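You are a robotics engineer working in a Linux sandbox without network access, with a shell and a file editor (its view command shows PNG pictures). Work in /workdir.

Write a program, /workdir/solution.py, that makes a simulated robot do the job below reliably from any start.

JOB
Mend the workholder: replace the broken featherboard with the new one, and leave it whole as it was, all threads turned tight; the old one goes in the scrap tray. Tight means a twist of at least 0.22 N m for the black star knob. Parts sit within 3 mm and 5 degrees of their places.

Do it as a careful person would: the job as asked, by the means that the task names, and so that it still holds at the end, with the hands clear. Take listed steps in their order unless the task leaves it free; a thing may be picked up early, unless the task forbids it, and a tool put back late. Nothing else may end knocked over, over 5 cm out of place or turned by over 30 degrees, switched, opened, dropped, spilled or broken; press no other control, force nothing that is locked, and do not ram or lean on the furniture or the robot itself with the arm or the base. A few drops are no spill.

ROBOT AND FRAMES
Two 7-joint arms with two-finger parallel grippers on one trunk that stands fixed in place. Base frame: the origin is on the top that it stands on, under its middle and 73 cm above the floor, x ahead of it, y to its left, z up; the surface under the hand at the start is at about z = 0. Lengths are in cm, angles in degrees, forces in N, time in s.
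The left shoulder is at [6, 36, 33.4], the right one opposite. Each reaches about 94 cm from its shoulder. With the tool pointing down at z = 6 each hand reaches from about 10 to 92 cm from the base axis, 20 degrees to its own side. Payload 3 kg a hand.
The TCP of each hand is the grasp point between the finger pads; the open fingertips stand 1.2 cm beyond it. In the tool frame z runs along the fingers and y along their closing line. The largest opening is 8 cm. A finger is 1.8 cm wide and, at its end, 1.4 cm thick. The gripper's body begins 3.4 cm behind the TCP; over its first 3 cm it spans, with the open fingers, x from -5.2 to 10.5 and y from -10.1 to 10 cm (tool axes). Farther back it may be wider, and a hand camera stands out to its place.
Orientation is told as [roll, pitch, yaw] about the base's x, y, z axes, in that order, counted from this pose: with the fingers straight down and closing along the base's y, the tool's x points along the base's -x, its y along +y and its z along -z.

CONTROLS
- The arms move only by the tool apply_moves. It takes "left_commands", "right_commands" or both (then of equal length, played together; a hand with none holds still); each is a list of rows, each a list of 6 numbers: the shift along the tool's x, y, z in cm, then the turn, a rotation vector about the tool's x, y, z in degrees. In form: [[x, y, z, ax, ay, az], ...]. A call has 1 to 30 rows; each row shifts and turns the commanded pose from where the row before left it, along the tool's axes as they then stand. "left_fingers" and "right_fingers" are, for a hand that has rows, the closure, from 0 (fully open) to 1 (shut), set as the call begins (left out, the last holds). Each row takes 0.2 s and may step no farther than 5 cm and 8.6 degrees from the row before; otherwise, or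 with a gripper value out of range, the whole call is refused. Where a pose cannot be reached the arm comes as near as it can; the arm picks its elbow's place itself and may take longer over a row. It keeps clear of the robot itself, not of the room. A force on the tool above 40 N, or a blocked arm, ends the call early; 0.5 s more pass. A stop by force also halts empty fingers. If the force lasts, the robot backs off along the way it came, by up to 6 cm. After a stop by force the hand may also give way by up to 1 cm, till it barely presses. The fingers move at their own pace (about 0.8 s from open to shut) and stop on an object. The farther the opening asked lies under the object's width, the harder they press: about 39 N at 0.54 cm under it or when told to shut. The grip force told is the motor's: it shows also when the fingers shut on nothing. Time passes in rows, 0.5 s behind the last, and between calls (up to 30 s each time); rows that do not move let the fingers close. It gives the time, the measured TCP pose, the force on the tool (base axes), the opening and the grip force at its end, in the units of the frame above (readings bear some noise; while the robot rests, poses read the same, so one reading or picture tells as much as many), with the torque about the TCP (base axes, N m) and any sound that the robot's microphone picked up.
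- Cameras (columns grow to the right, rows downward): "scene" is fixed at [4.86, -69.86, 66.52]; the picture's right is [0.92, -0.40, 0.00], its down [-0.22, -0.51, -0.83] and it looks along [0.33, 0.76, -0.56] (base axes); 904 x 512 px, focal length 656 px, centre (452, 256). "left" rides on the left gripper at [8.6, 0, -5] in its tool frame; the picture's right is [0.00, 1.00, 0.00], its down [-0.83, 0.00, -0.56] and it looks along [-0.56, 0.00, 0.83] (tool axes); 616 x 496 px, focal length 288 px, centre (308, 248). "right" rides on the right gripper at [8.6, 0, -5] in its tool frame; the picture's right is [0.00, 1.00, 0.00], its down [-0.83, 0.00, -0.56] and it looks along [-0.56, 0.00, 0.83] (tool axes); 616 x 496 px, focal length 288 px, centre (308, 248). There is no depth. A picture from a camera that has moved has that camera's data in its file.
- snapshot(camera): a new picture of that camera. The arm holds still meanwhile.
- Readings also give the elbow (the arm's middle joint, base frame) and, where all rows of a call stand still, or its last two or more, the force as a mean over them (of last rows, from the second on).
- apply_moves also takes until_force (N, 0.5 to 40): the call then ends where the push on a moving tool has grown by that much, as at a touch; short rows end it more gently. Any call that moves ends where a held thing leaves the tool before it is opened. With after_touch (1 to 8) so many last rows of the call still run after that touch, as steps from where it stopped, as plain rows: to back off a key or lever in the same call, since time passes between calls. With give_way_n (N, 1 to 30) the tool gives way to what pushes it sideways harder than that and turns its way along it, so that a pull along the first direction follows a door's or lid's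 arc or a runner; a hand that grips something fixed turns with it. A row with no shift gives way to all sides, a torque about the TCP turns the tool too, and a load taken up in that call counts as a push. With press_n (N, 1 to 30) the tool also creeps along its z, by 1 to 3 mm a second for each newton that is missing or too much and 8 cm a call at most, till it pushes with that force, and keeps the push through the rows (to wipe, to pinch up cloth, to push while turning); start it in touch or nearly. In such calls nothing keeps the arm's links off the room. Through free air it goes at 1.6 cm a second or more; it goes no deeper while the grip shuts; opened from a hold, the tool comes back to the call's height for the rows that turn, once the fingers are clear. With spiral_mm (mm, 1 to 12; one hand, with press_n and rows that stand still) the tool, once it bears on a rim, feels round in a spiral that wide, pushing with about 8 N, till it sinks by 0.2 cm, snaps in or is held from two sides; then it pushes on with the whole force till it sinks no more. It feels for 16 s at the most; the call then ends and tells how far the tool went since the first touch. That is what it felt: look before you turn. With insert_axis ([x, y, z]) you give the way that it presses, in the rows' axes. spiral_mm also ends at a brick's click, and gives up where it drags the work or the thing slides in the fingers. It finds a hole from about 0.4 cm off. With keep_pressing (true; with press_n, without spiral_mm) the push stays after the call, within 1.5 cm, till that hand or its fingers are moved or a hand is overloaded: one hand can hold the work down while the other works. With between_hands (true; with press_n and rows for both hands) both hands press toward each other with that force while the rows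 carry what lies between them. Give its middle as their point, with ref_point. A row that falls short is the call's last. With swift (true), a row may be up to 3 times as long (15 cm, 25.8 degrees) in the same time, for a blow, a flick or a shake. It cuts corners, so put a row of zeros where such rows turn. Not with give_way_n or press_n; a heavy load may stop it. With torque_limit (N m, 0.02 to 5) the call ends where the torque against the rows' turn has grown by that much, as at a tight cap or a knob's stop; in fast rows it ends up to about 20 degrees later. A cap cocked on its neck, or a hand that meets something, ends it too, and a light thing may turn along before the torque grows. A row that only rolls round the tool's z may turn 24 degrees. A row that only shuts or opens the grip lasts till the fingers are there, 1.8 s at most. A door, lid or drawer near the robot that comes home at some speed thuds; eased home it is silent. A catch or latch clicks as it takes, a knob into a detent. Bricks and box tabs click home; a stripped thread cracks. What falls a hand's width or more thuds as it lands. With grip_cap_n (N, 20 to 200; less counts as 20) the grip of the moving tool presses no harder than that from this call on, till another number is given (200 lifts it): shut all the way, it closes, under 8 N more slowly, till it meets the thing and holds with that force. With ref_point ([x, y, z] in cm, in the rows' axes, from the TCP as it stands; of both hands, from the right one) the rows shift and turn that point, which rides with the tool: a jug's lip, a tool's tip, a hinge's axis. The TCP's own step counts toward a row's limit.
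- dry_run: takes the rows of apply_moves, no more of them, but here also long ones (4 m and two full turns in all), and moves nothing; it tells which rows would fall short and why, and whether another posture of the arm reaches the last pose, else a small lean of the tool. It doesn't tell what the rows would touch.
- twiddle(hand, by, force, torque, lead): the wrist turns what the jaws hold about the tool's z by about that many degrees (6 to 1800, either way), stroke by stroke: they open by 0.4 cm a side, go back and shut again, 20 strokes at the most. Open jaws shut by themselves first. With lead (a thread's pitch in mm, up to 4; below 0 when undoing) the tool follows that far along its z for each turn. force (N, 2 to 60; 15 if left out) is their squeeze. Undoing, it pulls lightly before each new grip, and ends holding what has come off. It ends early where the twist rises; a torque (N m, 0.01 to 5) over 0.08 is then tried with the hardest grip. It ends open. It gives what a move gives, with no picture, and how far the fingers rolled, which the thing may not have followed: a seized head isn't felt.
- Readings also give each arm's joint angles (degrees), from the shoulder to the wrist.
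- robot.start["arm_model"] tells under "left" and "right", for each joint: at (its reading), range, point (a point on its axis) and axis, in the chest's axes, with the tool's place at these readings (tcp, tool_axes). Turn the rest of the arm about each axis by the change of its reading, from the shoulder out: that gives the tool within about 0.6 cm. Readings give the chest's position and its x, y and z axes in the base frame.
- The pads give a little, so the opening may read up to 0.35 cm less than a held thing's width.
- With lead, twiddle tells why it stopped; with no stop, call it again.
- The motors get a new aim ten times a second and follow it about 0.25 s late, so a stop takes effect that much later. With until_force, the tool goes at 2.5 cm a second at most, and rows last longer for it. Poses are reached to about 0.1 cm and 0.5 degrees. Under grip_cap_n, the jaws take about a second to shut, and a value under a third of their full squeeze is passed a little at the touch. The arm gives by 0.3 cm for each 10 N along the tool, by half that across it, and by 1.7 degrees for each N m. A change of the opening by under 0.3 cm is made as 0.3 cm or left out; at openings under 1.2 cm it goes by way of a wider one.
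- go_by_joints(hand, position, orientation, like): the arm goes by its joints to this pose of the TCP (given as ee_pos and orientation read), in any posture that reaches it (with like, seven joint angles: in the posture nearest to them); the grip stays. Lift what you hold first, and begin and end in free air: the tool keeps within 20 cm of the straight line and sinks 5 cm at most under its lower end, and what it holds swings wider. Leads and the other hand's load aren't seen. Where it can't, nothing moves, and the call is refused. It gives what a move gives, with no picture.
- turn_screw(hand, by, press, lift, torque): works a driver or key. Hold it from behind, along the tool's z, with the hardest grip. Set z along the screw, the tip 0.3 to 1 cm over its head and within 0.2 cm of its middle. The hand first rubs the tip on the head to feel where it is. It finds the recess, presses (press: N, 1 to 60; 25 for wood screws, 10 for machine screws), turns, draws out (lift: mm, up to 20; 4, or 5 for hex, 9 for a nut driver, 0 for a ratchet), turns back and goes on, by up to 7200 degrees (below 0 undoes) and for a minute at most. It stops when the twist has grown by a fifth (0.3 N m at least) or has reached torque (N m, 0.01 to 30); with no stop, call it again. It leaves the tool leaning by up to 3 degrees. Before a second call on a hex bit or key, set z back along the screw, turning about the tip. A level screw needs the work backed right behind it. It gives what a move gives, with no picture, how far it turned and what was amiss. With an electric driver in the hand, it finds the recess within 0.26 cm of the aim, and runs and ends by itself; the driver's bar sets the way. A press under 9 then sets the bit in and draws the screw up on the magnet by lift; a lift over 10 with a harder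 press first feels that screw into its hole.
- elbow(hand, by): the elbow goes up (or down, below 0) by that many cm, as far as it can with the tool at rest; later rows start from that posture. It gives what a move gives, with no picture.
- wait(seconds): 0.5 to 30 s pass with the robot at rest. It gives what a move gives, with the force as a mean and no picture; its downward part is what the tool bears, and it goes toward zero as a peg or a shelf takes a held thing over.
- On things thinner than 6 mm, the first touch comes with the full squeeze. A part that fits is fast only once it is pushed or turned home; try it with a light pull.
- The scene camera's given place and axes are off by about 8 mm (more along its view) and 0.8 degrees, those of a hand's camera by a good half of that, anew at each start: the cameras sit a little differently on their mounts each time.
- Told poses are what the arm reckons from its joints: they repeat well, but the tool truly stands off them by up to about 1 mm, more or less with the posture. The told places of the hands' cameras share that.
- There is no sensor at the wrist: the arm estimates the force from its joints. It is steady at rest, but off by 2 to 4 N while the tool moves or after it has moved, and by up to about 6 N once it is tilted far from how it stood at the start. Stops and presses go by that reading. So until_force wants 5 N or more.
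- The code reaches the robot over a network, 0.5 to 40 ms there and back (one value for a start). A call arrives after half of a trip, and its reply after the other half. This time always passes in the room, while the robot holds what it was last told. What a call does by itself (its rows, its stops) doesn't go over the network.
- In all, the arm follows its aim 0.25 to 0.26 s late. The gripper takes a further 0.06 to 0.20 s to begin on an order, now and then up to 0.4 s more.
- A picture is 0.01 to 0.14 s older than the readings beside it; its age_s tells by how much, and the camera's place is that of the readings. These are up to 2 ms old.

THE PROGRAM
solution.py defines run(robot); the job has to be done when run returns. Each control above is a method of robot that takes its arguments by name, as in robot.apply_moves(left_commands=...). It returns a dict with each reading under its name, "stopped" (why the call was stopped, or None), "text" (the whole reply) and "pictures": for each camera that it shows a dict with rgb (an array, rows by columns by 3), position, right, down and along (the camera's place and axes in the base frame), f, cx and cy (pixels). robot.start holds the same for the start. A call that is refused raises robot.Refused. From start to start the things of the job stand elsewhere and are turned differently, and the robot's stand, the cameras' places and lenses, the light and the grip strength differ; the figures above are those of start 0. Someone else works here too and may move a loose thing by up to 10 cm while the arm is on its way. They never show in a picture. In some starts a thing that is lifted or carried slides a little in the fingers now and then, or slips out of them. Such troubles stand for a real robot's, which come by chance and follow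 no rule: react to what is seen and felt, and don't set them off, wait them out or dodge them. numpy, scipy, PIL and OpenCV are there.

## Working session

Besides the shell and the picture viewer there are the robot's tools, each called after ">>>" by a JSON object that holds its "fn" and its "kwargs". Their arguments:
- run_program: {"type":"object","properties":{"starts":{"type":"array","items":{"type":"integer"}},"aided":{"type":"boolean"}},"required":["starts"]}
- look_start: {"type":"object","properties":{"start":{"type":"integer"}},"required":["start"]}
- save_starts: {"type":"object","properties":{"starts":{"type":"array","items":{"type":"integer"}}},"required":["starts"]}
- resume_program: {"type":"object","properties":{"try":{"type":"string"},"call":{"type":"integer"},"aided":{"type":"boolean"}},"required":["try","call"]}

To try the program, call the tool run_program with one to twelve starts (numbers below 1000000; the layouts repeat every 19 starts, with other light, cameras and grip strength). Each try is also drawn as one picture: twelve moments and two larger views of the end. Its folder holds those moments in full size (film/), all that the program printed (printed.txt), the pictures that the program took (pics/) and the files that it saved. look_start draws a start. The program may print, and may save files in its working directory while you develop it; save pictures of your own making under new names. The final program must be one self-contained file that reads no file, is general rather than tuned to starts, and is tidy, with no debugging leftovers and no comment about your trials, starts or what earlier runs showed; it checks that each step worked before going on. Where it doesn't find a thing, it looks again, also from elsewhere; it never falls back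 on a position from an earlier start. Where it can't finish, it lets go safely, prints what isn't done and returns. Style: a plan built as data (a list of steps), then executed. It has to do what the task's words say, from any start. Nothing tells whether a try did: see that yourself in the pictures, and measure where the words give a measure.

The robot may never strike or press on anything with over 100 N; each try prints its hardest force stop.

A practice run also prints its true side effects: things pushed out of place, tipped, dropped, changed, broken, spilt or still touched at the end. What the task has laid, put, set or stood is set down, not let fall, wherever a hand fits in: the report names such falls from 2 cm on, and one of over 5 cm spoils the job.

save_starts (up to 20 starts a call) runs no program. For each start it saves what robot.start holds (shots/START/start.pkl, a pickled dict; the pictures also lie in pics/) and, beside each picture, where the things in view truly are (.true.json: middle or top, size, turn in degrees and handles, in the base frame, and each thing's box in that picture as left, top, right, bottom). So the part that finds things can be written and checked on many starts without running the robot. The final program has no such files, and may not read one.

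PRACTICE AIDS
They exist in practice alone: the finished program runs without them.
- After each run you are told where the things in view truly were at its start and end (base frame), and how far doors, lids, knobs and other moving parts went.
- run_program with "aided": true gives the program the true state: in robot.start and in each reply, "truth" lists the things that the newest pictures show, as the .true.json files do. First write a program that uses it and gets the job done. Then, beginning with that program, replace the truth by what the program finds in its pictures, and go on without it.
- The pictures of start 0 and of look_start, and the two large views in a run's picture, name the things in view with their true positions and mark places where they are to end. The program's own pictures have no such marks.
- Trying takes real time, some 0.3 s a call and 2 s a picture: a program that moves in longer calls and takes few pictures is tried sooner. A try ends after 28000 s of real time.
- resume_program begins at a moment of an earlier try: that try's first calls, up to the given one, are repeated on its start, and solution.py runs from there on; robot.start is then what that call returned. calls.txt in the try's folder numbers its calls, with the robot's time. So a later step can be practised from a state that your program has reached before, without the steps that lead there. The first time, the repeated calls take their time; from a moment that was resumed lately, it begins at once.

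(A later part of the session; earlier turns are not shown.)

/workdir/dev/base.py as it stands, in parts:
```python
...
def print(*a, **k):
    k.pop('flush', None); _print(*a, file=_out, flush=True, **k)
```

```bash
cd /workdir && grep -v '^   X' runs/009_start17/log.txt | sed 's/ q \[[^]]*\]//' | cut -c1-220 | tail -n 120
```

```text
go [29 14 14] t 188.8 [29.03, 14.03, 13.96] [0.1, 0.0, -90.3] F [1.6, -1.4, -0.3] M [-0.02, 0.22, 0.18] w 5.43 g 0.1 stop None
go [40.5  9.5 14. ] t 190.3 [40.48, 9.52, 13.96] [-0.1, 0.1, -90.4] F [1.2, 0.0, -0.1] M [-0.07, 0.15, 0.21] w 4.03 g 0.1 stop None
go [40.5  9.5  7.9] t 192.2 [40.42, 9.51, 7.84] [0.1, 0.0, -90.3] F [1.0, -1.3, 1.0] M [0.13, 0.01, 0.05] w 4.03 g 0.0 stop None
grip 0.00 t 193.2 [40.43, 9.51, 7.91] [0.0, 0.0, -90.4] F [0.6, -1.1, 3.3] M [-0.01, 0.23, 0.06] w 2.69 g 44.1 stop None
go [40.5  9.5 11. ] t 195.1 [40.44, 9.5, 10.93] [0.1, 0.0, -90.3] F [0.9, -1.6, -0.7] M [0.06, 0.13, 0.05] w 2.69 g 44.3 stop None
go [28  5 11] t 196.6 [27.95, 5.11, 10.98] [0.1, 0.0, -90.3] F [2.0, -1.3, 0.9] M [0.01, 0.21, -0.02] w 2.69 g 44.0 stop None
go [28.   5.   2.8] t 197.7 [27.93, 5.0, 2.78] [0.0, -0.1, -90.3] F [1.2, 0.0, -0.4] M [-0.04, 0.25, 0.22] w 2.69 g 44.0 stop None
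go [28.   5.   0.3] t 198.9 [27.88, 5.0, 2.42] [0.1, 0.0, -90.3] F [-3.4, -0.4, 1.4] M [-0.08, -0.28, 0.07] w 2.69 g 43.7 stop stopped in row 3 (left hand): the force on the tool changed by as much as was asked; the comm
grip 4.20 t 200.2 [27.89, 5.0, 2.43] [0.2, 0.0, -90.3] F [0.9, -1.0, 0.1] M [-0.06, 0.11, 0.06] w 4.19 g 0.0 stop None
go [28  5 14] t 201.5 [27.96, 5.07, 14.03] [0.0, -0.2, -90.2] F [0.9, -2.3, 0.2] M [0.23, 0.06, -0.04] w 4.19 g 0.2 stop None
    T {'name': 'thick brass washer', 'centre': [28.0, 5.0, 0.4], 'yaw': -90.0, 'tilt': 0, 'foot_top_z': [0.0, 0.8]}
    T {'name': 'thick brass washer', 'centre': [40.6, 1.5, 7.0], 'yaw': -90.0, 'tilt': 0, 'foot_top_z': [6.6, 7.4]}
go [40.5  1.5 14. ] t 203.0 [40.44, 1.51, 14.0] [-0.3, -0.1, -90.2] F [0.4, -0.2, 0.3] M [-0.14, 0.03, -0.05] w 3.89 g 0.0 stop None
go [40.5  1.5  7.9] t 204.9 [40.41, 1.47, 7.88] [-0.2, -0.1, -90.2] F [0.2, -1.4, 1.2] M [0.13, 0.09, -0.07] w 3.89 g 0.0 stop None
grip 0.00 t 206.0 [40.4, 1.47, 7.88] [-0.2, -0.2, -90.2] F [0.9, -1.0, 1.4] M [0.03, 0.28, -0.01] w 2.69 g 43.7 stop None
go [40.5  1.5 11. ] t 207.9 [40.35, 1.46, 10.97] [-0.1, -0.1, -90.2] F [1.8, -1.7, -1.1] M [0.15, 0.32, -0.12] w 2.69 g 44.0 stop None
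go [28 -3 11] t 209.6 [27.88, -2.95, 11.03] [-0.2, -0.2, -90.2] F [1.7, -0.3, 0.1] M [-0.03, 0.17, -0.05] w 2.69 g 44.6 stop None
go [28.  -3.   2.8] t 210.7 [27.91, -2.93, 2.76] [-0.2, -0.2, -90.2] F [0.6, -1.7, 0.7] M [0.07, 0.09, -0.11] w 2.69 g 43.9 stop None
go [28.  -3.   0.3] t 212.0 [27.89, -2.92, 2.33] [0.3, 0.0, -90.1] F [0.6, -1.7, 1.4] M [0.07, 0.1, 0.12] w 2.69 g 44.3 stop stopped in row 4 (left hand): the force on the tool changed by as much as was asked; the comman
grip 4.20 t 212.9 [27.89, -2.92, 2.33] [0.3, 0.0, -90.1] F [1.3, -1.7, 1.3] M [0.07, 0.16, 0.12] w 4.19 g 0.0 stop None
go [28 -3 14] t 214.2 [27.93, -2.93, 13.99] [-0.1, -0.1, -90.5] F [-0.3, -0.5, -0.2] M [0.02, -0.1, -0.08] w 4.19 g 0.0 stop None
    T {'name': 'thick brass washer', 'centre': [28.0, 5.0, 0.4], 'yaw': -90.0, 'tilt': 0, 'foot_top_z': [0.0, 0.8]}
    T {'name': 'thick brass washer', 'centre': [28.0, -2.9, 0.4], 'yaw': -90.0, 'tilt': 0, 'foot_top_z': [0.0, 0.8]}
go [40.5  5.5 14. ] t 215.9 [40.43, 5.6, 14.02] [-0.2, -0.1, -90.6] F [1.2, -1.9, 1.6] M [0.06, 0.08, -0.01] w 7.2 g 0.1 stop None
go [40.5  5.5  6.5] t 218.0 [40.42, 5.49, 6.47] [-0.2, -0.1, -90.5] F [1.3, -1.7, 0.1] M [-0.09, 0.08, 0.17] w 7.2 g 0.1 stop None
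grip 0.00 t 219.4 [40.42, 5.48, 6.47] [-0.2, -0.1, -90.5] F [1.3, -1.7, -0.1] M [-0.01, 0.11, 0.2] w 5.36 g 43.5 stop None
go [40.5  5.5 10.3] t 221.5 [40.39, 5.5, 10.37] [-0.2, -0.1, -90.5] F [0.9, -1.5, -0.2] M [0.05, 0.02, 0.03] w 5.36 g 43.7 stop None
OFFSET 0 0
go [40.5  5.5 10.3] t 222.2 [40.4, 5.5, 10.35] [-0.2, -0.1, -90.5] F [0.9, -1.5, -0.2] M [0.05, 0.02, 0.04] w 5.36 g 44.1 stop None
go [40.5  5.5  8.8] t 223.9 [40.44, 5.49, 8.78] [-0.2, -0.1, -90.5] F [2.1, -1.0, -1.7] M [0.02, 0.19, 0.05] w 5.36 g 44.4 stop None
    T {'name': 'orange featherboard', 'centre': [40.5, 2.1, 8.2], 'yaw': -89.0, 'tilt': 0, 'foot_top_z': [7.5, 8.9]}
go [40.5  5.5 10.3] t 225.0 [40.4, 5.48, 10.37] [-0.2, -0.1, -90.5] F [0.4, -2.1, -2.4] M [0.11, 0.07, -0.04] w 5.36 g 44.2 stop None
OFFSET 0.1 0
go [40.6  5.5 10.3] t 225.7 [40.53, 5.46, 10.32] [-0.2, 0.0, -90.5] F [0.4, -1.9, -1.3] M [0.11, 0.06, 0.04] w 5.36 g 43.7 stop None
go [40.6  5.5  8.8] t 227.4 [40.51, 5.52, 8.81] [-0.2, -0.1, -90.5] F [-1.0, -1.2, -0.5] M [-0.09, -0.1, 0.06] w 5.36 g 44.3 stop None
    T {'name': 'orange featherboard', 'centre': [40.6, 2.2, 8.2], 'yaw': -89.0, 'tilt': 0, 'foot_top_z': [7.5, 8.9]}
go [40.6  5.5 10.3] t 228.5 [40.48, 5.54, 10.26] [-0.2, -0.1, -90.5] F [0.6, -1.1, -1.5] M [0.24, 0.04, -0.03] w 5.36 g 43.5 stop None
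OFFSET 0.2 0
go [40.7  5.5 10.3] t 229.2 [40.57, 5.47, 10.32] [-0.2, -0.1, -90.5] F [0.7, -1.1, -2.0] M [0.14, 0.23, -0.11] w 5.36 g 43.6 stop None
go [40.7  5.5  8.8] t 231.0 [40.73, 5.46, 9.63] [-0.2, -0.1, -90.5] F [1.1, -1.4, 0.4] M [0.19, 0.04, 0.11] w 5.36 g 44.3 stop stopped in row 6 (left hand): the force on the tool changed by as much as was asked; the comm
    T {'name': 'orange featherboard', 'centre': [40.8, 2.1, 9.1], 'yaw': -89.0, 'tilt': 0, 'foot_top_z': [8.4, 9.8]}
go [40.7  5.5 10.3] t 231.9 [40.61, 5.51, 10.23] [-0.2, -0.1, -90.5] F [0.6, -1.0, -3.1] M [0.0, 0.11, -0.08] w 5.36 g 43.7 stop None
OFFSET -0.1 0
go [40.4  5.5 10.3] t 232.6 [40.28, 5.48, 10.28] [-0.1, -0.1, -90.5] F [1.6, -1.9, -0.8] M [0.0, 0.22, 0.14] w 5.36 g 43.7 stop None
go [40.4  5.5  8.8] t 234.3 [40.41, 5.49, 8.76] [-0.1, -0.1, -90.7] F [3.4, -1.1, -1.5] M [-0.08, -0.04, -0.09] w 5.36 g 44.0 stop None
    T {'name': 'orange featherboard', 'centre': [40.4, 2.1, 8.1], 'yaw': -90.0, 'tilt': 2, 'foot_top_z': [7.1, 9.1]}
go [40.4  5.5 10.3] t 235.4 [40.33, 5.52, 10.25] [-0.1, -0.1, -90.2] F [1.1, -0.6, -0.8] M [-0.01, 0.2, 0.06] w 5.36 g 43.8 stop None
OFFSET -0.2 0
go [40.3  5.5 10.3] t 236.1 [40.18, 5.47, 10.31] [-0.1, -0.1, -90.3] F [1.1, -2.1, -0.3] M [0.04, 0.24, -0.05] w 5.36 g 43.8 stop None
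go [40.3  5.5  8.8] t 237.9 [40.3, 5.46, 9.62] [0.1, -0.7, -89.9] F [3.2, -2.3, -0.3] M [-0.09, 0.2, 0.08] w 5.36 g 43.6 stop stopped in row 6 (left hand): the force on the tool changed by as much as was asked; the comma
    T {'name': 'orange featherboard', 'centre': [40.4, 2.1, 8.9], 'yaw': -89.0, 'tilt': 2, 'foot_top_z': [7.9, 10.0]}
go [40.3  5.5 10.3] t 238.8 [40.23, 5.51, 10.24] [-0.2, 0.0, -90.4] F [1.3, -1.0, -1.9] M [0.1, 0.14, 0.15] w 5.36 g 43.3 stop None
OFFSET 0 0.1
go [40.5  5.6 10.3] t 239.5 [40.43, 5.6, 10.3] [-0.2, 0.1, -90.4] F [1.0, -0.6, -1.3] M [-0.11, 0.14, 0.14] w 5.36 g 43.3 stop None
go [40.5  5.6  8.8] t 241.2 [40.44, 5.46, 8.77] [-0.2, -0.1, -90.5] F [-0.7, -4.5, 1.0] M [-0.14, -0.06, 0.07] w 5.36 g 44.0 stop None
    T {'name': 'orange featherboard', 'centre': [40.5, 2.1, 8.1], 'yaw': -90.0, 'tilt': 2, 'foot_top_z': [6.9, 9.2]}
go [40.5  5.6 10.3] t 242.3 [40.47, 5.62, 10.25] [-0.2, 0.1, -90.4] F [1.3, -1.8, -1.3] M [-0.05, 0.19, -0.02] w 5.36 g 43.5 stop None
OFFSET 0 0.2
go [40.5  5.7 10.3] t 243.0 [40.42, 5.74, 10.23] [-0.1, 0.0, -90.4] F [0.8, -1.3, -1.0] M [0.04, 0.11, -0.02] w 5.36 g 43.9 stop None
go [40.5  5.7  8.8] t 244.8 [40.49, 5.7, 9.63] [0.0, -0.6, -90.5] F [0.5, -1.9, 0.7] M [0.13, 0.19, -0.01] w 5.36 g 44.0 stop stopped in row 6 (left hand): the force on the tool changed by as much as was asked; the comma
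    T {'name': 'orange featherboard', 'centre': [40.5, 2.3, 9.1], 'yaw': -90.0, 'tilt': 0, 'foot_top_z': [8.3, 9.8]}
go [40.5  5.7 10.3] t 245.7 [40.45, 5.75, 10.24] [-0.2, 0.1, -90.5] F [2.0, -1.0, -1.0] M [-0.09, 0.36, 0.1] w 5.36 g 43.9 stop None
OFFSET 0 -0.1
go [40.5  5.4 10.3] t 246.4 [40.39, 5.42, 10.28] [-0.2, 0.1, -90.5] F [1.4, -1.2, -0.6] M [0.15, 0.2, -0.02] w 5.36 g 43.7 stop None
go [40.5  5.4  8.8] t 248.1 [40.44, 5.39, 8.76] [-0.2, 0.1, -90.4] F [1.2, -2.3, -0.5] M [0.35, 0.09, 0.18] w 5.36 g 43.3 stop None
    T {'name': 'orange featherboard', 'centre': [40.5, 2.0, 8.2], 'yaw': -90.0, 'tilt': 1, 'foot_top_z': [7.3, 9.0]}
go [40.5  5.4 10.3] t 249.2 [40.43, 5.42, 10.17] [-0.2, 0.1, -90.5] F [0.4, -2.1, -1.5] M [0.04, 0.09, 0.09] w 5.36 g 43.8 stop None
OFFSET 0 -0.2
go [40.5  5.3 10.3] t 249.9 [40.47, 5.31, 10.26] [-0.2, 0.1, -90.4] F [1.2, -0.6, -0.9] M [-0.05, 0.1, -0.03] w 5.36 g 43.6 stop None
go [40.5  5.3  8.8] t 251.6 [40.46, 5.3, 9.56] [-0.1, -0.6, -90.5] F [2.3, -0.4, -0.3] M [0.09, 0.3, -0.06] w 5.36 g 43.3 stop stopped in row 6 (left hand): the force on the tool changed by as much as was asked; the comm
    T {'name': 'orange featherboard', 'centre': [40.5, 2.0, 9.0], 'yaw': -90.0, 'tilt': 0, 'foot_top_z': [8.3, 9.7]}
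go [40.5  5.3 10.3] t 252.6 [40.42, 5.32, 10.32] [0.1, -0.1, -90.6] F [0.3, -2.2, -1.1] M [0.27, 0.16, 0.11] w 5.36 g 43.3 stop None
OFFSET 0.3 0
go [40.8  5.5 10.3] t 253.3 [40.74, 5.49, 10.36] [0.1, -0.1, -90.5] F [-0.6, -2.5, -1.5] M [0.13, -0.14, 0.05] w 5.36 g 43.8 stop None
go [40.8  5.5  8.8] t 255.0 [40.81, 5.52, 9.61] [0.1, -0.4, -90.4] F [2.3, -1.4, 0.9] M [0.04, 0.3, 0.28] w 5.36 g 44.0 stop stopped in row 6 (left hand): the force on the tool changed by as much as was asked; the comman
    T {'name': 'orange featherboard', 'centre': [40.9, 2.2, 9.1], 'yaw': -90.0, 'tilt': 0, 'foot_top_z': [8.3, 9.8]}
go [40.8  5.5 10.3] t 255.9 [40.69, 5.51, 10.31] [0.0, -0.3, -90.5] F [1.8, -1.5, -2.6] M [0.08, 0.25, -0.02] w 5.36 g 43.6 stop None
go [40.75  5.65 10.  ] t 256.6 [40.71, 5.64, 10.01] [0.0, -0.3, -90.4] F [1.0, -1.1, -0.6] M [-0.08, 0.09, -0.11] w 5.36 g 43.4 stop None
apply_moves {'press_n': 10, 'spiral_mm': 5} (7.9s) t 262.7 [40.48, 5.49, 6.44] [-0.2, -0.3, -90.4] F [0.2, -1.5, 1.6] M [0.15, 0.09, -0.08] w 5.36 g 44.0 stop stopped in row 10 (left hand): it sank and bears again, or is
    T {'name': 'orange featherboard', 'centre': [40.5, 2.1, 5.9], 'yaw': -90.0, 'tilt': 0, 'foot_top_z': [5.2, 6.6]}
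go [40.48  5.49 12.  ] t 265.6 [40.44, 5.54, 11.91] [-0.2, -0.2, -90.4] F [1.7, -3.0, -1.3] M [0.24, 0.27, -0.09] w 5.36 g 43.9 stop None
go [ 40 -18  12] t 267.7 [39.98, -18.03, 11.97] [0.1, -0.1, -90.3] F [2.0, -0.6, -2.5] M [0.04, 0.3, 0.17] w 5.36 g 43.5 stop None
go [ 40.  -18.    2.8] t 269.0 [40.06, -17.94, 2.72] [0.1, -0.1, -90.3] F [1.0, -0.3, -0.4] M [-0.05, 0.08, 0.02] w 5.36 g 43.9 stop None
go [ 40.  -18.    0.3] t 271.0 [39.96, -18.03, 1.26] [0.0, -0.1, -89.8] F [0.3, -1.6, 2.6] M [0.26, 0.24, 0.1] w 5.36 g 43.7 stop stopped in row 8 (left hand): the force on the tool changed by as much as was asked; the c
grip 7.00 t 271.9 [39.95, -18.04, 1.26] [0.0, -0.1, -89.8] F [0.5, -2.2, 0.9] M [0.23, 0.11, 0.16] w 6.97 g 0.1 stop None
go [ 40 -18  14] t 273.4 [39.97, -18.04, 14.04] [0.0, -0.2, -89.8] F [1.5, -1.9, -1.9] M [-0.02, 0.13, -0.04] w 6.97 g 0.1 stop None
go [40.5  5.5 14. ] t 275.6 [40.41, 5.51, 14.01] [0.0, -0.3, -89.9] F [1.5, -2.6, 0.1] M [0.09, 0.12, -0.06] w 6.97 g 0.0 stop None
go [40.5  5.5  4.9] t 278.1 [40.48, 5.49, 4.92] [0.0, -0.1, -89.8] F [2.2, -0.4, 1.1] M [-0.03, 0.19, 0.12] w 6.97 g 0.1 stop None
grip 0.00 t 279.7 [40.5, 5.5, 4.9] [0.0, -0.1, -89.8] F [2.4, -0.2, 1.3] M [-0.01, 0.2, 0.11] w 3.93 g 43.7 stop None
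go [40.5  5.5 12. ] t 282.4 [40.45, 5.52, 12.1] [0.0, -0.1, -89.8] F [1.6, -0.6, -0.4] M [0.02, 0.18, -0.06] w 3.93 g 43.0 stop None
go [18 -8 12] t 284.7 [17.97, -7.98, 12.04] [0.0, -0.1, -89.8] F [2.4, -0.5, -0.8] M [0.0, 0.31, 0.09] w 3.93 g 43.4 stop None
go [18.  -8.   3.2] t 285.8 [17.98, -7.96, 3.19] [0.0, 0.0, -89.8] F [1.0, -1.0, 0.5] M [-0.06, 0.12, -0.01] w 3.93 g 43.7 stop None
go [18.  -8.   0.7] t 287.8 [17.99, -8.02, 1.7] [0.0, 0.1, -89.9] F [-0.3, -0.7, 1.6] M [-0.13, -0.07, 0.16] w 3.93 g 43.9 stop stopped in row 7 (left hand): the force on the tool changed by as much as was asked; the com
grip 7.20 t 288.9 [17.99, -8.02, 1.69] [0.0, 0.1, -89.9] F [-0.1, -0.8, 1.3] M [-0.09, -0.11, 0.17] w 7.25 g 0.1 stop None
go [18 -8 14] t 290.4 [17.94, -7.98, 13.95] [0.0, 0.0, -89.9] F [0.0, -3.0, -1.2] M [0.19, 0.02, -0.02] w 7.25 g 0.1 stop None
go [40.5  5.5 14. ] t 292.7 [40.49, 5.55, 14.03] [-0.1, 0.1, -89.9] F [0.3, -0.7, 0.4] M [-0.12, 0.09, -0.04] w 7.25 g 0.0 stop None
DEPTH 0
go [40.5  5.5  5.5] t 293.8 [40.51, 5.53, 5.5] [0.0, 0.1, -89.9] F [1.0, -2.6, 1.8] M [0.23, 0.07, 0.04] w 7.25 g 0.1 stop None
go [40.5  5.5  3.1] t 295.9 [40.51, 5.47, 3.87] [0.1, -0.1, -89.9] F [0.7, -1.0, 0.0] M [0.14, -0.04, 0.08] w 7.25 g 0.2 stop stopped in row 8 (left hand): the force on the tool changed by as much as was asked; the comma
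go [40.5  5.5  5.5] t 296.6 [40.47, 5.48, 5.47] [0.0, 0.1, -89.9] F [2.4, -0.5, -0.5] M [0.08, 0.29, -0.04] w 7.25 g 0.1 stop None
DEPTH 0.3
go [40.5  5.8  5.5] t 297.4 [40.51, 5.85, 5.47] [0.0, 0.1, -89.9] F [2.5, -2.7, 0.7] M [0.13, 0.27, -0.18] w 7.25 g 0.1 stop None
go [40.5  5.8  3.1] t 299.4 [40.53, 5.83, 3.89] [0.0, 0.0, -89.9] F [1.6, -0.7, 3.1] M [0.08, 0.22, -0.01] w 7.25 g 0.1 stop stopped in row 7 (left hand): the force on the tool changed by as much as was asked; the comman
go [40.5  5.8  5.5] t 300.1 [40.49, 5.84, 5.45] [0.0, 0.1, -89.9] F [0.9, -1.5, -1.0] M [-0.12, 0.13, 0.08] w 7.25 g 0.1 stop None
DEPTH 0.6
go [40.5  6.1  5.5] t 300.8 [40.5, 6.08, 5.47] [0.0, 0.1, -89.9] F [0.7, -2.7, -0.4] M [0.23, -0.09, -0.06] w 7.25 g 0.2 stop None
go [40.5  6.1  3.1] t 302.8 [40.54, 6.12, 3.88] [0.0, 0.0, -89.9] F [1.2, -1.3, 0.6] M [0.09, 0.16, -0.07] w 7.25 g 0.1 stop stopped in row 7 (left hand): the force on the tool changed by as much as was asked; the comman
go [40.5  6.1  5.5] t 303.5 [40.46, 6.14, 5.48] [0.0, 0.0, -89.9] F [1.0, -1.4, 0.0] M [0.22, 0.21, 0.21] w 7.25 g 0.0 stop None
DEPTH -0.3
go [40.5  5.2  5.5] t 304.2 [40.5, 5.18, 5.44] [0.0, 0.2, -89.9] F [0.7, -0.3, 1.0] M [-0.02, 0.23, -0.08] w 7.25 g 0.1 stop None
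go [40.5  5.2  3.1] t 306.1 [40.46, 5.2, 3.86] [0.0, 0.0, -89.9] F [1.0, -1.0, 1.2] M [-0.05, 0.21, -0.1] w 7.25 g 0.1 stop stopped in row 7 (left hand): the force on the tool changed by as much as was asked; the command
go [40.5  5.2  5.5] t 306.9 [40.49, 5.23, 5.46] [0.0, 0.1, -89.9] F [0.1, -1.7, -0.5] M [0.18, -0.19, 0.0] w 7.25 g 0.0 stop None
DEPTH -0.6
go [40.5  4.9  5.5] t 307.6 [40.51, 4.91, 5.52] [0.0, 0.1, -89.9] F [1.7, -1.4, -1.0] M [0.0, 0.09, 0.09] w 7.25 g 0.0 stop None
go [40.5  4.9  3.1] t 309.5 [40.45, 4.91, 3.89] [0.0, 0.0, -89.9] F [0.3, -1.7, 1.3] M [0.21, 0.02, 0.02] w 7.25 g 0.0 stop stopped in row 7 (left hand): the force on the tool changed by as much as was asked; the command
go [40.5  4.9  5.5] t 310.2 [40.45, 4.92, 5.5] [0.0, 0.0, -89.9] F [2.1, -1.3, -0.4] M [0.08, 0.22, 0.0] w 7.25 g 0.1 stop None
go [40.5  5.5 14. ] t 311.4 [40.48, 5.5, 13.94] [0.0, 0.0, -89.9] F [0.4, -1.1, -1.0] M [0.17, 0.05, 0.0] w 7.25 g 0.1 stop None
go [40.5  1.5 11. ] t 312.3 [40.48, 1.49, 10.92] [0.0, 0.2, -89.9] F [0.3, 0.0, 0.6] M [-0.11, 0.03, -0.09] w 7.25 g 0.1 stop None
go [43.5  5.5 11. ] t 315.4 [43.44, 5.48, 10.93] [-0.2, -0.2, -0.1] F [-0.7, -1.9, -0.1] M [0.04, -0.06, 0.01] w 7.25 g 0.0 stop None
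go [38.5  5.5 11. ] t 316.3 [38.51, 5.53, 10.97] [-0.3, -0.3, -0.2] F [1.6, -1.3, 0.1] M [-0.05, 0.24, 0.14] w 7.25 g 0.1 stop None
```

```bash
cd /workdir && grep -v '^   X' runs/009_start14/log.txt | sed 's/ q \[[^]]*\]//' | cut -c1-220 | sed -n '/OFFSET/,$p' | head -n 70; grep -A2 spiral runs/009_start17/log.txt | cut -c1-900
```

```text
OFFSET 0 0
go [40.5  1.5 11.3] t 92.3 [40.5, 1.44, 11.39] [0.0, -0.1, 29.8] F [0.3, -1.0, -0.5] M [-0.05, 0.13, -0.1] w 3.74 g 38.4 stop None
go [40.5  1.5  9.8] t 94.1 [40.44, 1.48, 10.53] [0.0, 0.0, 29.8] F [1.4, -0.2, 0.0] M [-0.04, 0.14, -0.18] w 3.74 g 38.9 stop stopped in row 6 (left hand): the force on the tool changed by as much as was asked; the comma
    T {'name': 'black star knob', 'centre': [40.5, 9.5, 8.7], 'yaw': -90.0, 'tilt': 0, 'foot_top_z': [7.4, 10.1]}
    T {'name': 'black star knob', 'centre': [40.5, 1.5, 9.5], 'yaw': 151.0, 'tilt': 0, 'foot_top_z': [8.1, 10.8]}
apply_moves {} (2.9s) t 96.7 [40.52, 1.47, 10.45] [0.0, 0.0, 150.2] F [0.9, -1.2, 0.3] M [0.14, 0.15, -0.12] w 3.74 g 38.8 stop None
    T {'name': 'black star knob', 'centre': [40.5, 9.5, 8.7], 'yaw': -90.0, 'tilt': 0, 'foot_top_z': [7.4, 10.1]}
    T {'name': 'black star knob', 'centre': [40.5, 1.5, 9.4], 'yaw': -88.0, 'tilt': 0, 'foot_top_z': [8.1, 10.8]}
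go [40.5   1.5  11.25] t 98.1 [40.52, 1.47, 10.45] [0.1, 0.0, 150.3] F [0.4, -1.7, 0.0] M [0.12, 0.17, -0.07] w 3.74 g 39.2 stop stopped in row 5 (left hand): the force on the tool changed by as much as was asked; the co
    T {'name': 'black star knob', 'centre': [40.5, 9.5, 8.7], 'yaw': -90.0, 'tilt': 0, 'foot_top_z': [7.4, 10.1]}
    T {'name': 'black star knob', 'centre': [40.5, 1.5, 9.4], 'yaw': -88.0, 'tilt': 0, 'foot_top_z': [8.1, 10.8]}
apply_moves {} (3.8s) t 101.1 [40.51, 1.43, 10.54] [0.2, 0.0, 77.7] F [0.7, -2.4, -0.6] M [0.31, 0.11, -0.04] w 3.74 g 39.5 stop None
go [40.5  1.5 11.3] t 103.2 [40.51, 1.49, 11.27] [0.2, 0.0, 78.0] F [1.1, -1.2, -0.6] M [0.06, 0.04, -0.15] w 3.74 g 38.6 stop None
    T {'name': 'black star knob', 'centre': [40.5, 9.5, 8.7], 'yaw': -90.0, 'tilt': 0, 'foot_top_z': [7.4, 10.1]}
    T {'name': 'black star knob', 'centre': [40.5, 1.5, 10.3], 'yaw': -161.0, 'tilt': 0, 'foot_top_z': [8.9, 11.6]}
OFFSET 0.1 0
go [40.6  1.5 11.3] t 105.1 [40.59, 1.53, 11.26] [0.2, 0.0, 30.4] F [1.4, -0.5, -0.4] M [0.04, 0.16, -0.13] w 3.74 g 38.6 stop None
go [40.6  1.5  9.8] t 106.7 [40.47, 1.49, 10.55] [0.2, 0.0, 30.1] F [-3.3, 2.3, 2.5] M [0.0, 0.12, 0.02] w 3.74 g 39.1 stop stopped in row 5 (left hand): the force on the tool changed by as much as was asked; the command
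    T {'name': 'black star knob', 'centre': [40.5, 9.5, 8.7], 'yaw': -90.0, 'tilt': 0, 'foot_top_z': [7.4, 10.1]}
    T {'name': 'black star knob', 'centre': [40.5, 1.5, 9.5], 'yaw': 151.0, 'tilt': 0, 'foot_top_z': [8.1, 10.8]}
apply_moves {} (2.6s) t 109.2 [40.5, 1.49, 10.45] [0.1, -0.1, 150.1] F [-3.4, 0.3, 2.3] M [0.14, -0.07, -0.13] w 3.74 g 39.4 stop None
    T {'name': 'black star knob', 'centre': [40.5, 9.5, 8.7], 'yaw': -90.0, 'tilt': 0, 'foot_top_z': [7.4, 10.1]}
    T {'name': 'black star knob', 'centre': [40.5, 1.5, 9.4], 'yaw': -89.0, 'tilt': 0, 'foot_top_z': [8.1, 10.8]}
go [40.6   1.5  11.27] t 110.8 [40.5, 1.49, 10.45] [0.1, -0.1, 150.2] F [-1.3, -1.0, 0.8] M [0.16, -0.06, -0.12] w 3.74 g 38.6 stop stopped in row 5 (left hand): the force on the tool changed by as much as was asked; the
    T {'name': 'black star knob', 'centre': [40.5, 9.5, 8.7], 'yaw': -90.0, 'tilt': 0, 'foot_top_z': [7.4, 10.1]}
    T {'name': 'black star knob', 'centre': [40.5, 1.5, 9.4], 'yaw': -89.0, 'tilt': 0, 'foot_top_z': [8.1, 10.8]}
apply_moves {} (3.7s) t 113.8 [40.51, 1.47, 10.57] [0.2, -0.2, 78.1] F [-3.8, 0.8, -1.2] M [0.07, 0.24, -0.05] w 3.74 g 39.0 stop None
go [40.6  1.5 11.3] t 116.0 [40.61, 1.49, 11.27] [0.0, -0.1, 77.8] F [-0.4, -1.4, 0.3] M [-0.02, -0.02, -0.23] w 3.74 g 38.5 stop None
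    T {'name': 'black star knob', 'centre': [40.5, 9.5, 8.7], 'yaw': -90.0, 'tilt': 0, 'foot_top_z': [7.4, 10.1]}
    T {'name': 'black star knob', 'centre': [40.6, 1.5, 10.2], 'yaw': -162.0, 'tilt': 0, 'foot_top_z': [8.9, 11.6]}
OFFSET 0.2 0
go [40.7  1.5 11.3] t 117.9 [40.69, 1.5, 11.26] [0.0, -0.1, 30.2] F [0.4, -1.6, -1.1] M [0.04, 0.0, -0.12] w 3.74 g 39.2 stop None
go [40.7  1.5  9.8] t 119.4 [40.53, 1.5, 10.59] [0.1, -0.2, 29.7] F [-2.9, 0.1, 1.8] M [0.13, -0.12, -0.1] w 3.74 g 39.3 stop stopped in row 5 (left hand): the force on the tool changed by as much as was asked; the comma
    T {'name': 'black star knob', 'centre': [40.5, 9.5, 8.7], 'yaw': -90.0, 'tilt': 0, 'foot_top_z': [7.4, 10.1]}
    T {'name': 'black star knob', 'centre': [40.5, 1.5, 9.5], 'yaw': 150.0, 'tilt': 0, 'foot_top_z': [8.1, 10.8]}
apply_moves {} (2.9s) t 122.1 [40.45, 1.51, 10.51] [0.0, -0.2, 149.9] F [-6.9, 1.4, 2.9] M [0.01, 0.21, -0.11] w 3.74 g 38.7 stop None
    T {'name': 'black star knob', 'centre': [40.5, 9.5, 8.7], 'yaw': -90.0, 'tilt': 0, 'foot_top_z': [7.4, 10.1]}
    T {'name': 'black star knob', 'centre': [40.5, 1.5, 9.4], 'yaw': -90.0, 'tilt': 0, 'foot_top_z': [8.1, 10.8]}
go [40.7   1.5  11.31] t 123.8 [40.45, 1.51, 10.51] [0.0, -0.3, 149.9] F [-2.9, 1.5, 0.2] M [-0.05, 0.04, -0.05] w 3.74 g 39.2 stop stopped in row 6 (left hand): the force on the tool changed by as much as was asked; the
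    T {'name': 'black star knob', 'centre': [40.5, 9.5, 8.7], 'yaw': -90.0, 'tilt': 0, 'foot_top_z': [7.4, 10.1]}
    T {'name': 'black star knob', 'centre': [40.5, 1.5, 9.4], 'yaw': -90.0, 'tilt': 0, 'foot_top_z': [8.1, 10.8]}
apply_moves {} (3.4s) t 126.7 [40.53, 1.51, 10.62] [0.5, -0.5, 78.0] F [-3.7, 1.1, -0.8] M [0.09, 0.26, -0.17] w 3.74 g 38.9 stop None
go [40.7  1.5 11.3] t 128.6 [40.69, 1.45, 11.33] [0.1, -0.3, 77.9] F [0.7, -1.5, -0.8] M [0.11, 0.03, -0.17] w 3.74 g 38.8 stop None
    T {'name': 'black star knob', 'centre': [40.5, 9.5, 8.7], 'yaw': -90.0, 'tilt': 0, 'foot_top_z': [7.4, 10.1]}
    T {'name': 'black star knob', 'centre': [40.7, 1.4, 10.2], 'yaw': -162.0, 'tilt': 0, 'foot_top_z': [8.9, 11.6]}
OFFSET 0 0.2
go [40.5  1.7 11.3] t 130.5 [40.48, 1.63, 11.33] [0.2, 0.1, 30.3] F [0.1, -2.1, -0.8] M [0.16, 0.06, 0.02] w 3.74 g 39.4 stop None
go [40.5  1.7  9.8] t 132.0 [40.57, 1.58, 10.79] [-0.1, 0.3, 29.8] F [0.9, -1.1, -0.7] M [-0.02, 0.06, -0.16] w 3.74 g 39.0 stop stopped in row 5 (left hand): the force on the tool passed its limit at 40 N (the readings 
apply_moves {'press_n': 10, 'spiral_mm': 5} (7.9s) t 262.7 [40.48, 5.49, 6.44] [-0.2, -0.3, -90.4] F [0.2, -1.5, 1.6] M [0.15, 0.09, -0.08] w 5.36 g 44.0 q [-79.7, -31.0, 128.5, 140.1, 53.7, 30.4, -86.7] stop stopped in row 10 (left hand): it sank and bears again, or is held from two sides; the commanded pose is now the measured one
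   X ["left joints allow a turn about the tool's z of: [140.0, -210.0]", 'the left tool went since the first touch: [-0.23, -0.16, -3.16]', 'stopped in row 10 (left hand): it sank and bears again, or is held from two sides; the commanded pose is now the measured one']
    T {'name': 'orange featherboard', 'centre': [40.5, 2.1, 5.9], 'yaw': -90.0, 'tilt': 0, 'foot_top_z': [5.2, 6.6]}
```

```bash
cd /workdir && cat dev/mont.py dev/ortho.py; ls runs/006_start0 runs/007_start0 runs/002_start0; python3 - <<'E'
import json,glob
for i in (0,):
    for f in sorted(glob.glob(f'shots/{i}/pics/*.true.json'))[:1]:
        d=json.load(open(f))
        for o in (d if isinstance(d,list) else d.get('things',d)): print(o)
E
```

```text
import sys, glob
from PIL import Image, ImageDraw
out=sys.argv[1]; cols=int(sys.argv[2]); sc=float(sys.argv[3]); fs=sys.argv[4:]
ims=[]
for f in fs:
    if f.endswith('.pkl'):
        import pickle
        im=Image.fromarray(pickle.load(open(f,'rb'))['pic']['rgb'])
    else: im=Image.open(f).convert('RGB')
    im=im.resize((int(im.width*sc),int(im.height*sc)),Image.LANCZOS); ImageDraw.Draw(im).text((3,3),'/'.join(f.split('/')[-3:]),fill=(255,255,0)); ims.append(im)
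w=max(i.width for i in ims); h=max(i.height for i in ims)
W=Image.new('RGB',(w*cols,h*((len(ims)+cols-1)//cols)))
for j,im in enumerate(ims): W.paste(im,((j%cols)*w,(j//cols)*h))
W.save(out)
import pickle, json, numpy as np, cv2
def truth(i):
    T={}
    for c in ['scene','left','right']:
        for o in json.load(open(f'/workdir/shots/{i}/pics/000_{c}.true.json'))['things']:
            if 'centre' in o: T.setdefault(o['name'],o)
    return T
if __name__=='__main__':
  tiles=[]
  for i in range(19):
    s=pickle.load(open(f'/workdir/shots/{i}/start.pkl','rb')); T=truth(i)
    o=T['walnut spacer']; a=np.radians(o['yaw']); u=np.array([np.cos(a),np.sin(a)]); v=np.array([u[1],-u[0]]); c=np.array(o['centre'][:2])
    S=2.4
    U,V=np.meshgrid(np.arange(-80,75,1/S),np.arange(-55,70,1/S))
    P=np.dstack([c[0]+U*u[0]+V*v[0],c[1]+U*u[1]+V*v[1],0*U])
    out=np.zeros(U.shape+(3,),np.uint8)
    for cam in ['scene','right','left']:
        p=s['pictures'][cam]; d=P-p['position']; z=d@p['along']
        x=(p['f']*(d@p['right'])/z+p['cx']).astype('f4'); y=(p['f']*(d@p['down'])/z+p['cy']).astype('f4')
        H,W=p['rgb'].shape[:2]
        ok=(z>1)&(x>0)&(x<W-1)&(y>0)&(y<(H-1 if cam=='scene' else 345))
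        out[ok]=cv2.remap(p['rgb'],x,y,cv2.INTER_LINEAR)[ok]
    for b,col in (((6,36),(255,0,0)),((6,-36),(0,255,0)),((0,0),(0,0,255))):
        d=np.array(b)-c; cv2.circle(out,(int((d@u+80)*S),int((d@v+55)*S)),int(5*S),col,2)
    for g in range(-80,80,20):
        cv2.line(out,(int((g+80)*S),0),(int((g+80)*S),8),(255,255,0)); cv2.line(out,(0,int((g+55)*S)),(8,int((g+55)*S)),(255,255,0))
    cv2.putText(out,str(i),(10,25),0,.8,(255,255,255),2)
    tiles.append(out)
    f=lambda n:(np.round([(np.array(T[n]['centre'][:2])-c)@u,(np.array(T[n]['centre'][:2])-c)@v],1).tolist(),(T[n]['yaw']-o['yaw']+180)%360-180) if n in T else None
    print(i,'new',f('new featherboard'),'tray',f('scrap tray'),'leaf',f('featherboard leaflet'))
  tiles.append(tiles[0]*0)
  cv2.imwrite('/workdir/m.png',np.vstack([np.hstack(tiles[k*5:k*5+5]) for k in range(4)])[...,::-1])
runs/002_start0:
calls.txt
film
film.png
pics
printed.txt
s000_a.pkl
s001_leaf.pkl
s002_b.pkl
s003_c.pkl
s004_d.pkl
s005_e.pkl
s006_new.pkl
s007_new2.pkl
solution.py

runs/006_start0:
calls.txt
film
film.png
pics
printed.txt
s000_knobtable.pkl
s001_wash.pkl
s002_washpre.pkl
s003_washgrip.pkl
s004_washlift.pkl
s005_washtable.pkl
s006_wash.pkl
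s007_washpre.pkl
s008_washgrip.pkl
s009_washlift.pkl
s010_washtable.pkl
s011_orange_above.pkl
s012_orange_pre.pkl
s013_orange_grip.pkl
s014_orange_lift.pkl
s015_orange_up.pkl
s016_orange_table.pkl
s017_spacer_above.pkl
s018_spacer_pre.pkl
s019_spacer_grip.pkl
s020_spacer_lift.pkl
s021_spacer_up.pkl
s022_spacer_table.pkl
s023_broken_above.pkl
s024_broken_pre.pkl
s025_broken_grip.pkl
s026_broken_lift.pkl
s027_broken_up.pkl
s028_tray.pkl
solution.py

runs/007_start0:
calls.txt
film
film.png
pics
printed.txt
s000_survey.pkl
s001_survey.pkl
s002_survey.pkl
s003_over.pkl
s004_cal.pkl
s005_cal.pkl
s006_cal.pkl
s007_cal.pkl
s008_cal.pkl
solution.py
{'name': 'new featherboard', 'centre': [20.1, -15.5, 0.7], 'size': [19.8, 5.4, 1.4], 'yaw': 40.0, 'tilt': 0, 'foot_top_z': [0.0, 1.4]}
{'name': 'walnut spacer', 'centre': [40.5, 5.5, 4.2], 'size': [12.0, 4.0, 2.0], 'yaw': -90.0, 'tilt': 0, 'foot_top_z': [3.2, 5.2]}
{'name': 'orange featherboard', 'centre': [40.5, 2.1, 5.9], 'size': [19.8, 5.4, 1.4], 'yaw': -90.0, 'tilt': 0, 'foot_top_z': [5.2, 6.6], 'box': [0, 0, 140, 3]}
{'name': 'thick brass washer', 'centre': [40.5, 9.5, 7.0], 'size': [2.8, 2.8, 0.8], 'yaw': -90.0, 'tilt': 0, 'foot_top_z': [6.6, 7.4]}
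{'name': 'thick brass washer', 'centre': [40.5, 1.5, 7.0], 'size': [2.8, 2.8, 0.8], 'yaw': -90.0, 'tilt': 0, 'foot_top_z': [6.6, 7.4]}
{'name': 'black star knob', 'centre': [40.5, 9.5, 8.7], 'size': [4.3, 3.8, 2.7], 'yaw': -90.0, 'tilt': 0, 'foot_top_z': [7.4, 10.1]}
{'name': 'black star knob', 'centre': [40.5, 1.5, 8.7], 'size': [4.3, 3.8, 2.7], 'yaw': -90.0, 'tilt': 0, 'foot_top_z': [7.4, 10.1]}
{'name': 'broken featherboard', 'centre': [40.5, 2.1, 2.5], 'size': [19.8, 5.4, 1.4], 'yaw': -90.0, 'tilt': 0, 'foot_top_z': [1.8, 3.2], 'box': [0, 0, 157, 8]}
{'name': 'feather scrap', 'top': [48.2, 34.5, 0.4], 'size': [10.4, 23.4], 'yaw': -74.0}
{'name': 'scrap tray', 'centre': [48.2, 34.5, 1.5], 'size': [11.0, 24.0, 3.0], 'yaw': -74.0, 'tilt': 0, 'foot_top_z': [0.0, 3.0], 'box': [310, 0, 438, 187]}
{'name': 'featherboard leaflet', 'centre': [66.5, 2.3, 13.3], 'size': [42.0, 19.3, 26.5], 'yaw': -92.0, 'tilt': 0, 'foot_top_z': [0.0, 26.5], 'box': [0, 140, 283, 422]}
```

```bash
cd /workdir && python3 dev/mont.py m.png 3 1.0 runs/007_start0/s000*.pkl runs/007_start0/s001*.pkl runs/007_start0/s003*.pkl runs/007_start0/s004*.pkl runs/007_start0/s006*.pkl runs/007_start0/s008*.pkl
```

```text
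(no output)
```

View /workdir/m.png

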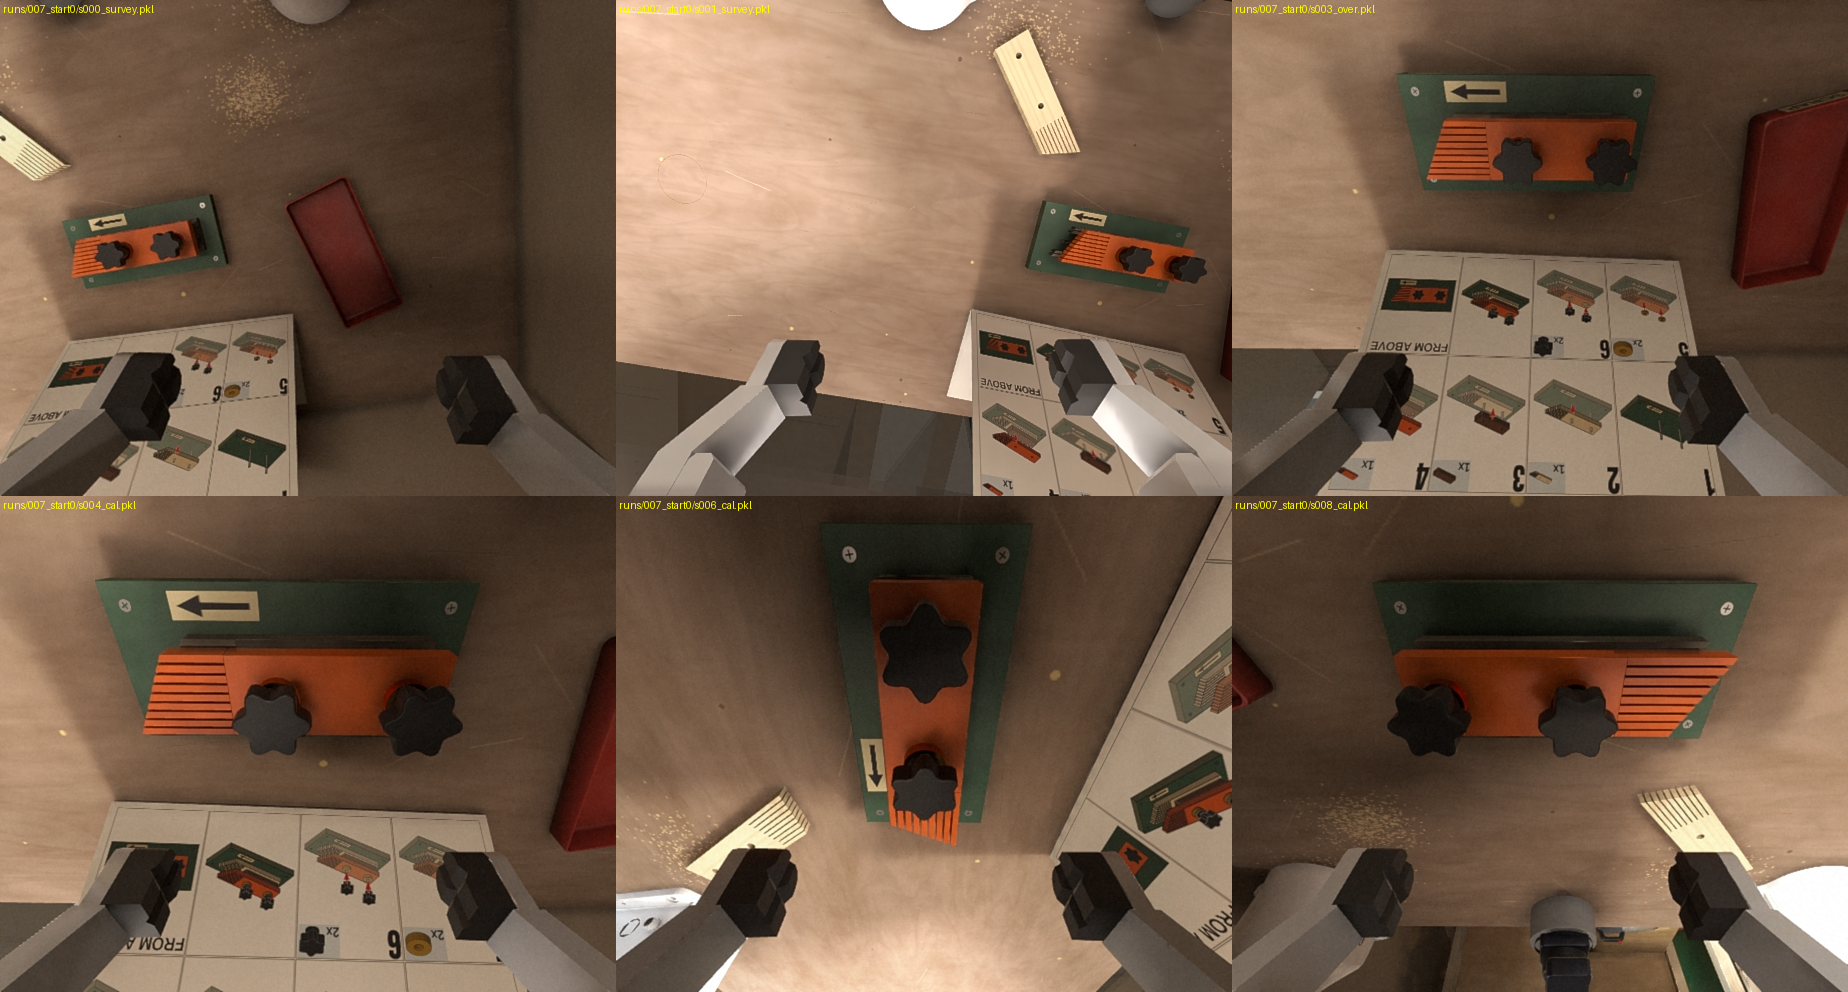

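```bash
cd /workdir && R=runs/006_start0; python3 dev/mont.py m.png 3 1.0 $R/s000*.pkl $R/s001*.pkl $R/s004*.pkl $R/s010*.pkl $R/s011*.pkl $R/s015*.pkl $R/s017*.pkl $R/s021*.pkl $R/s022*.pkl
```

```text
(no output)
```

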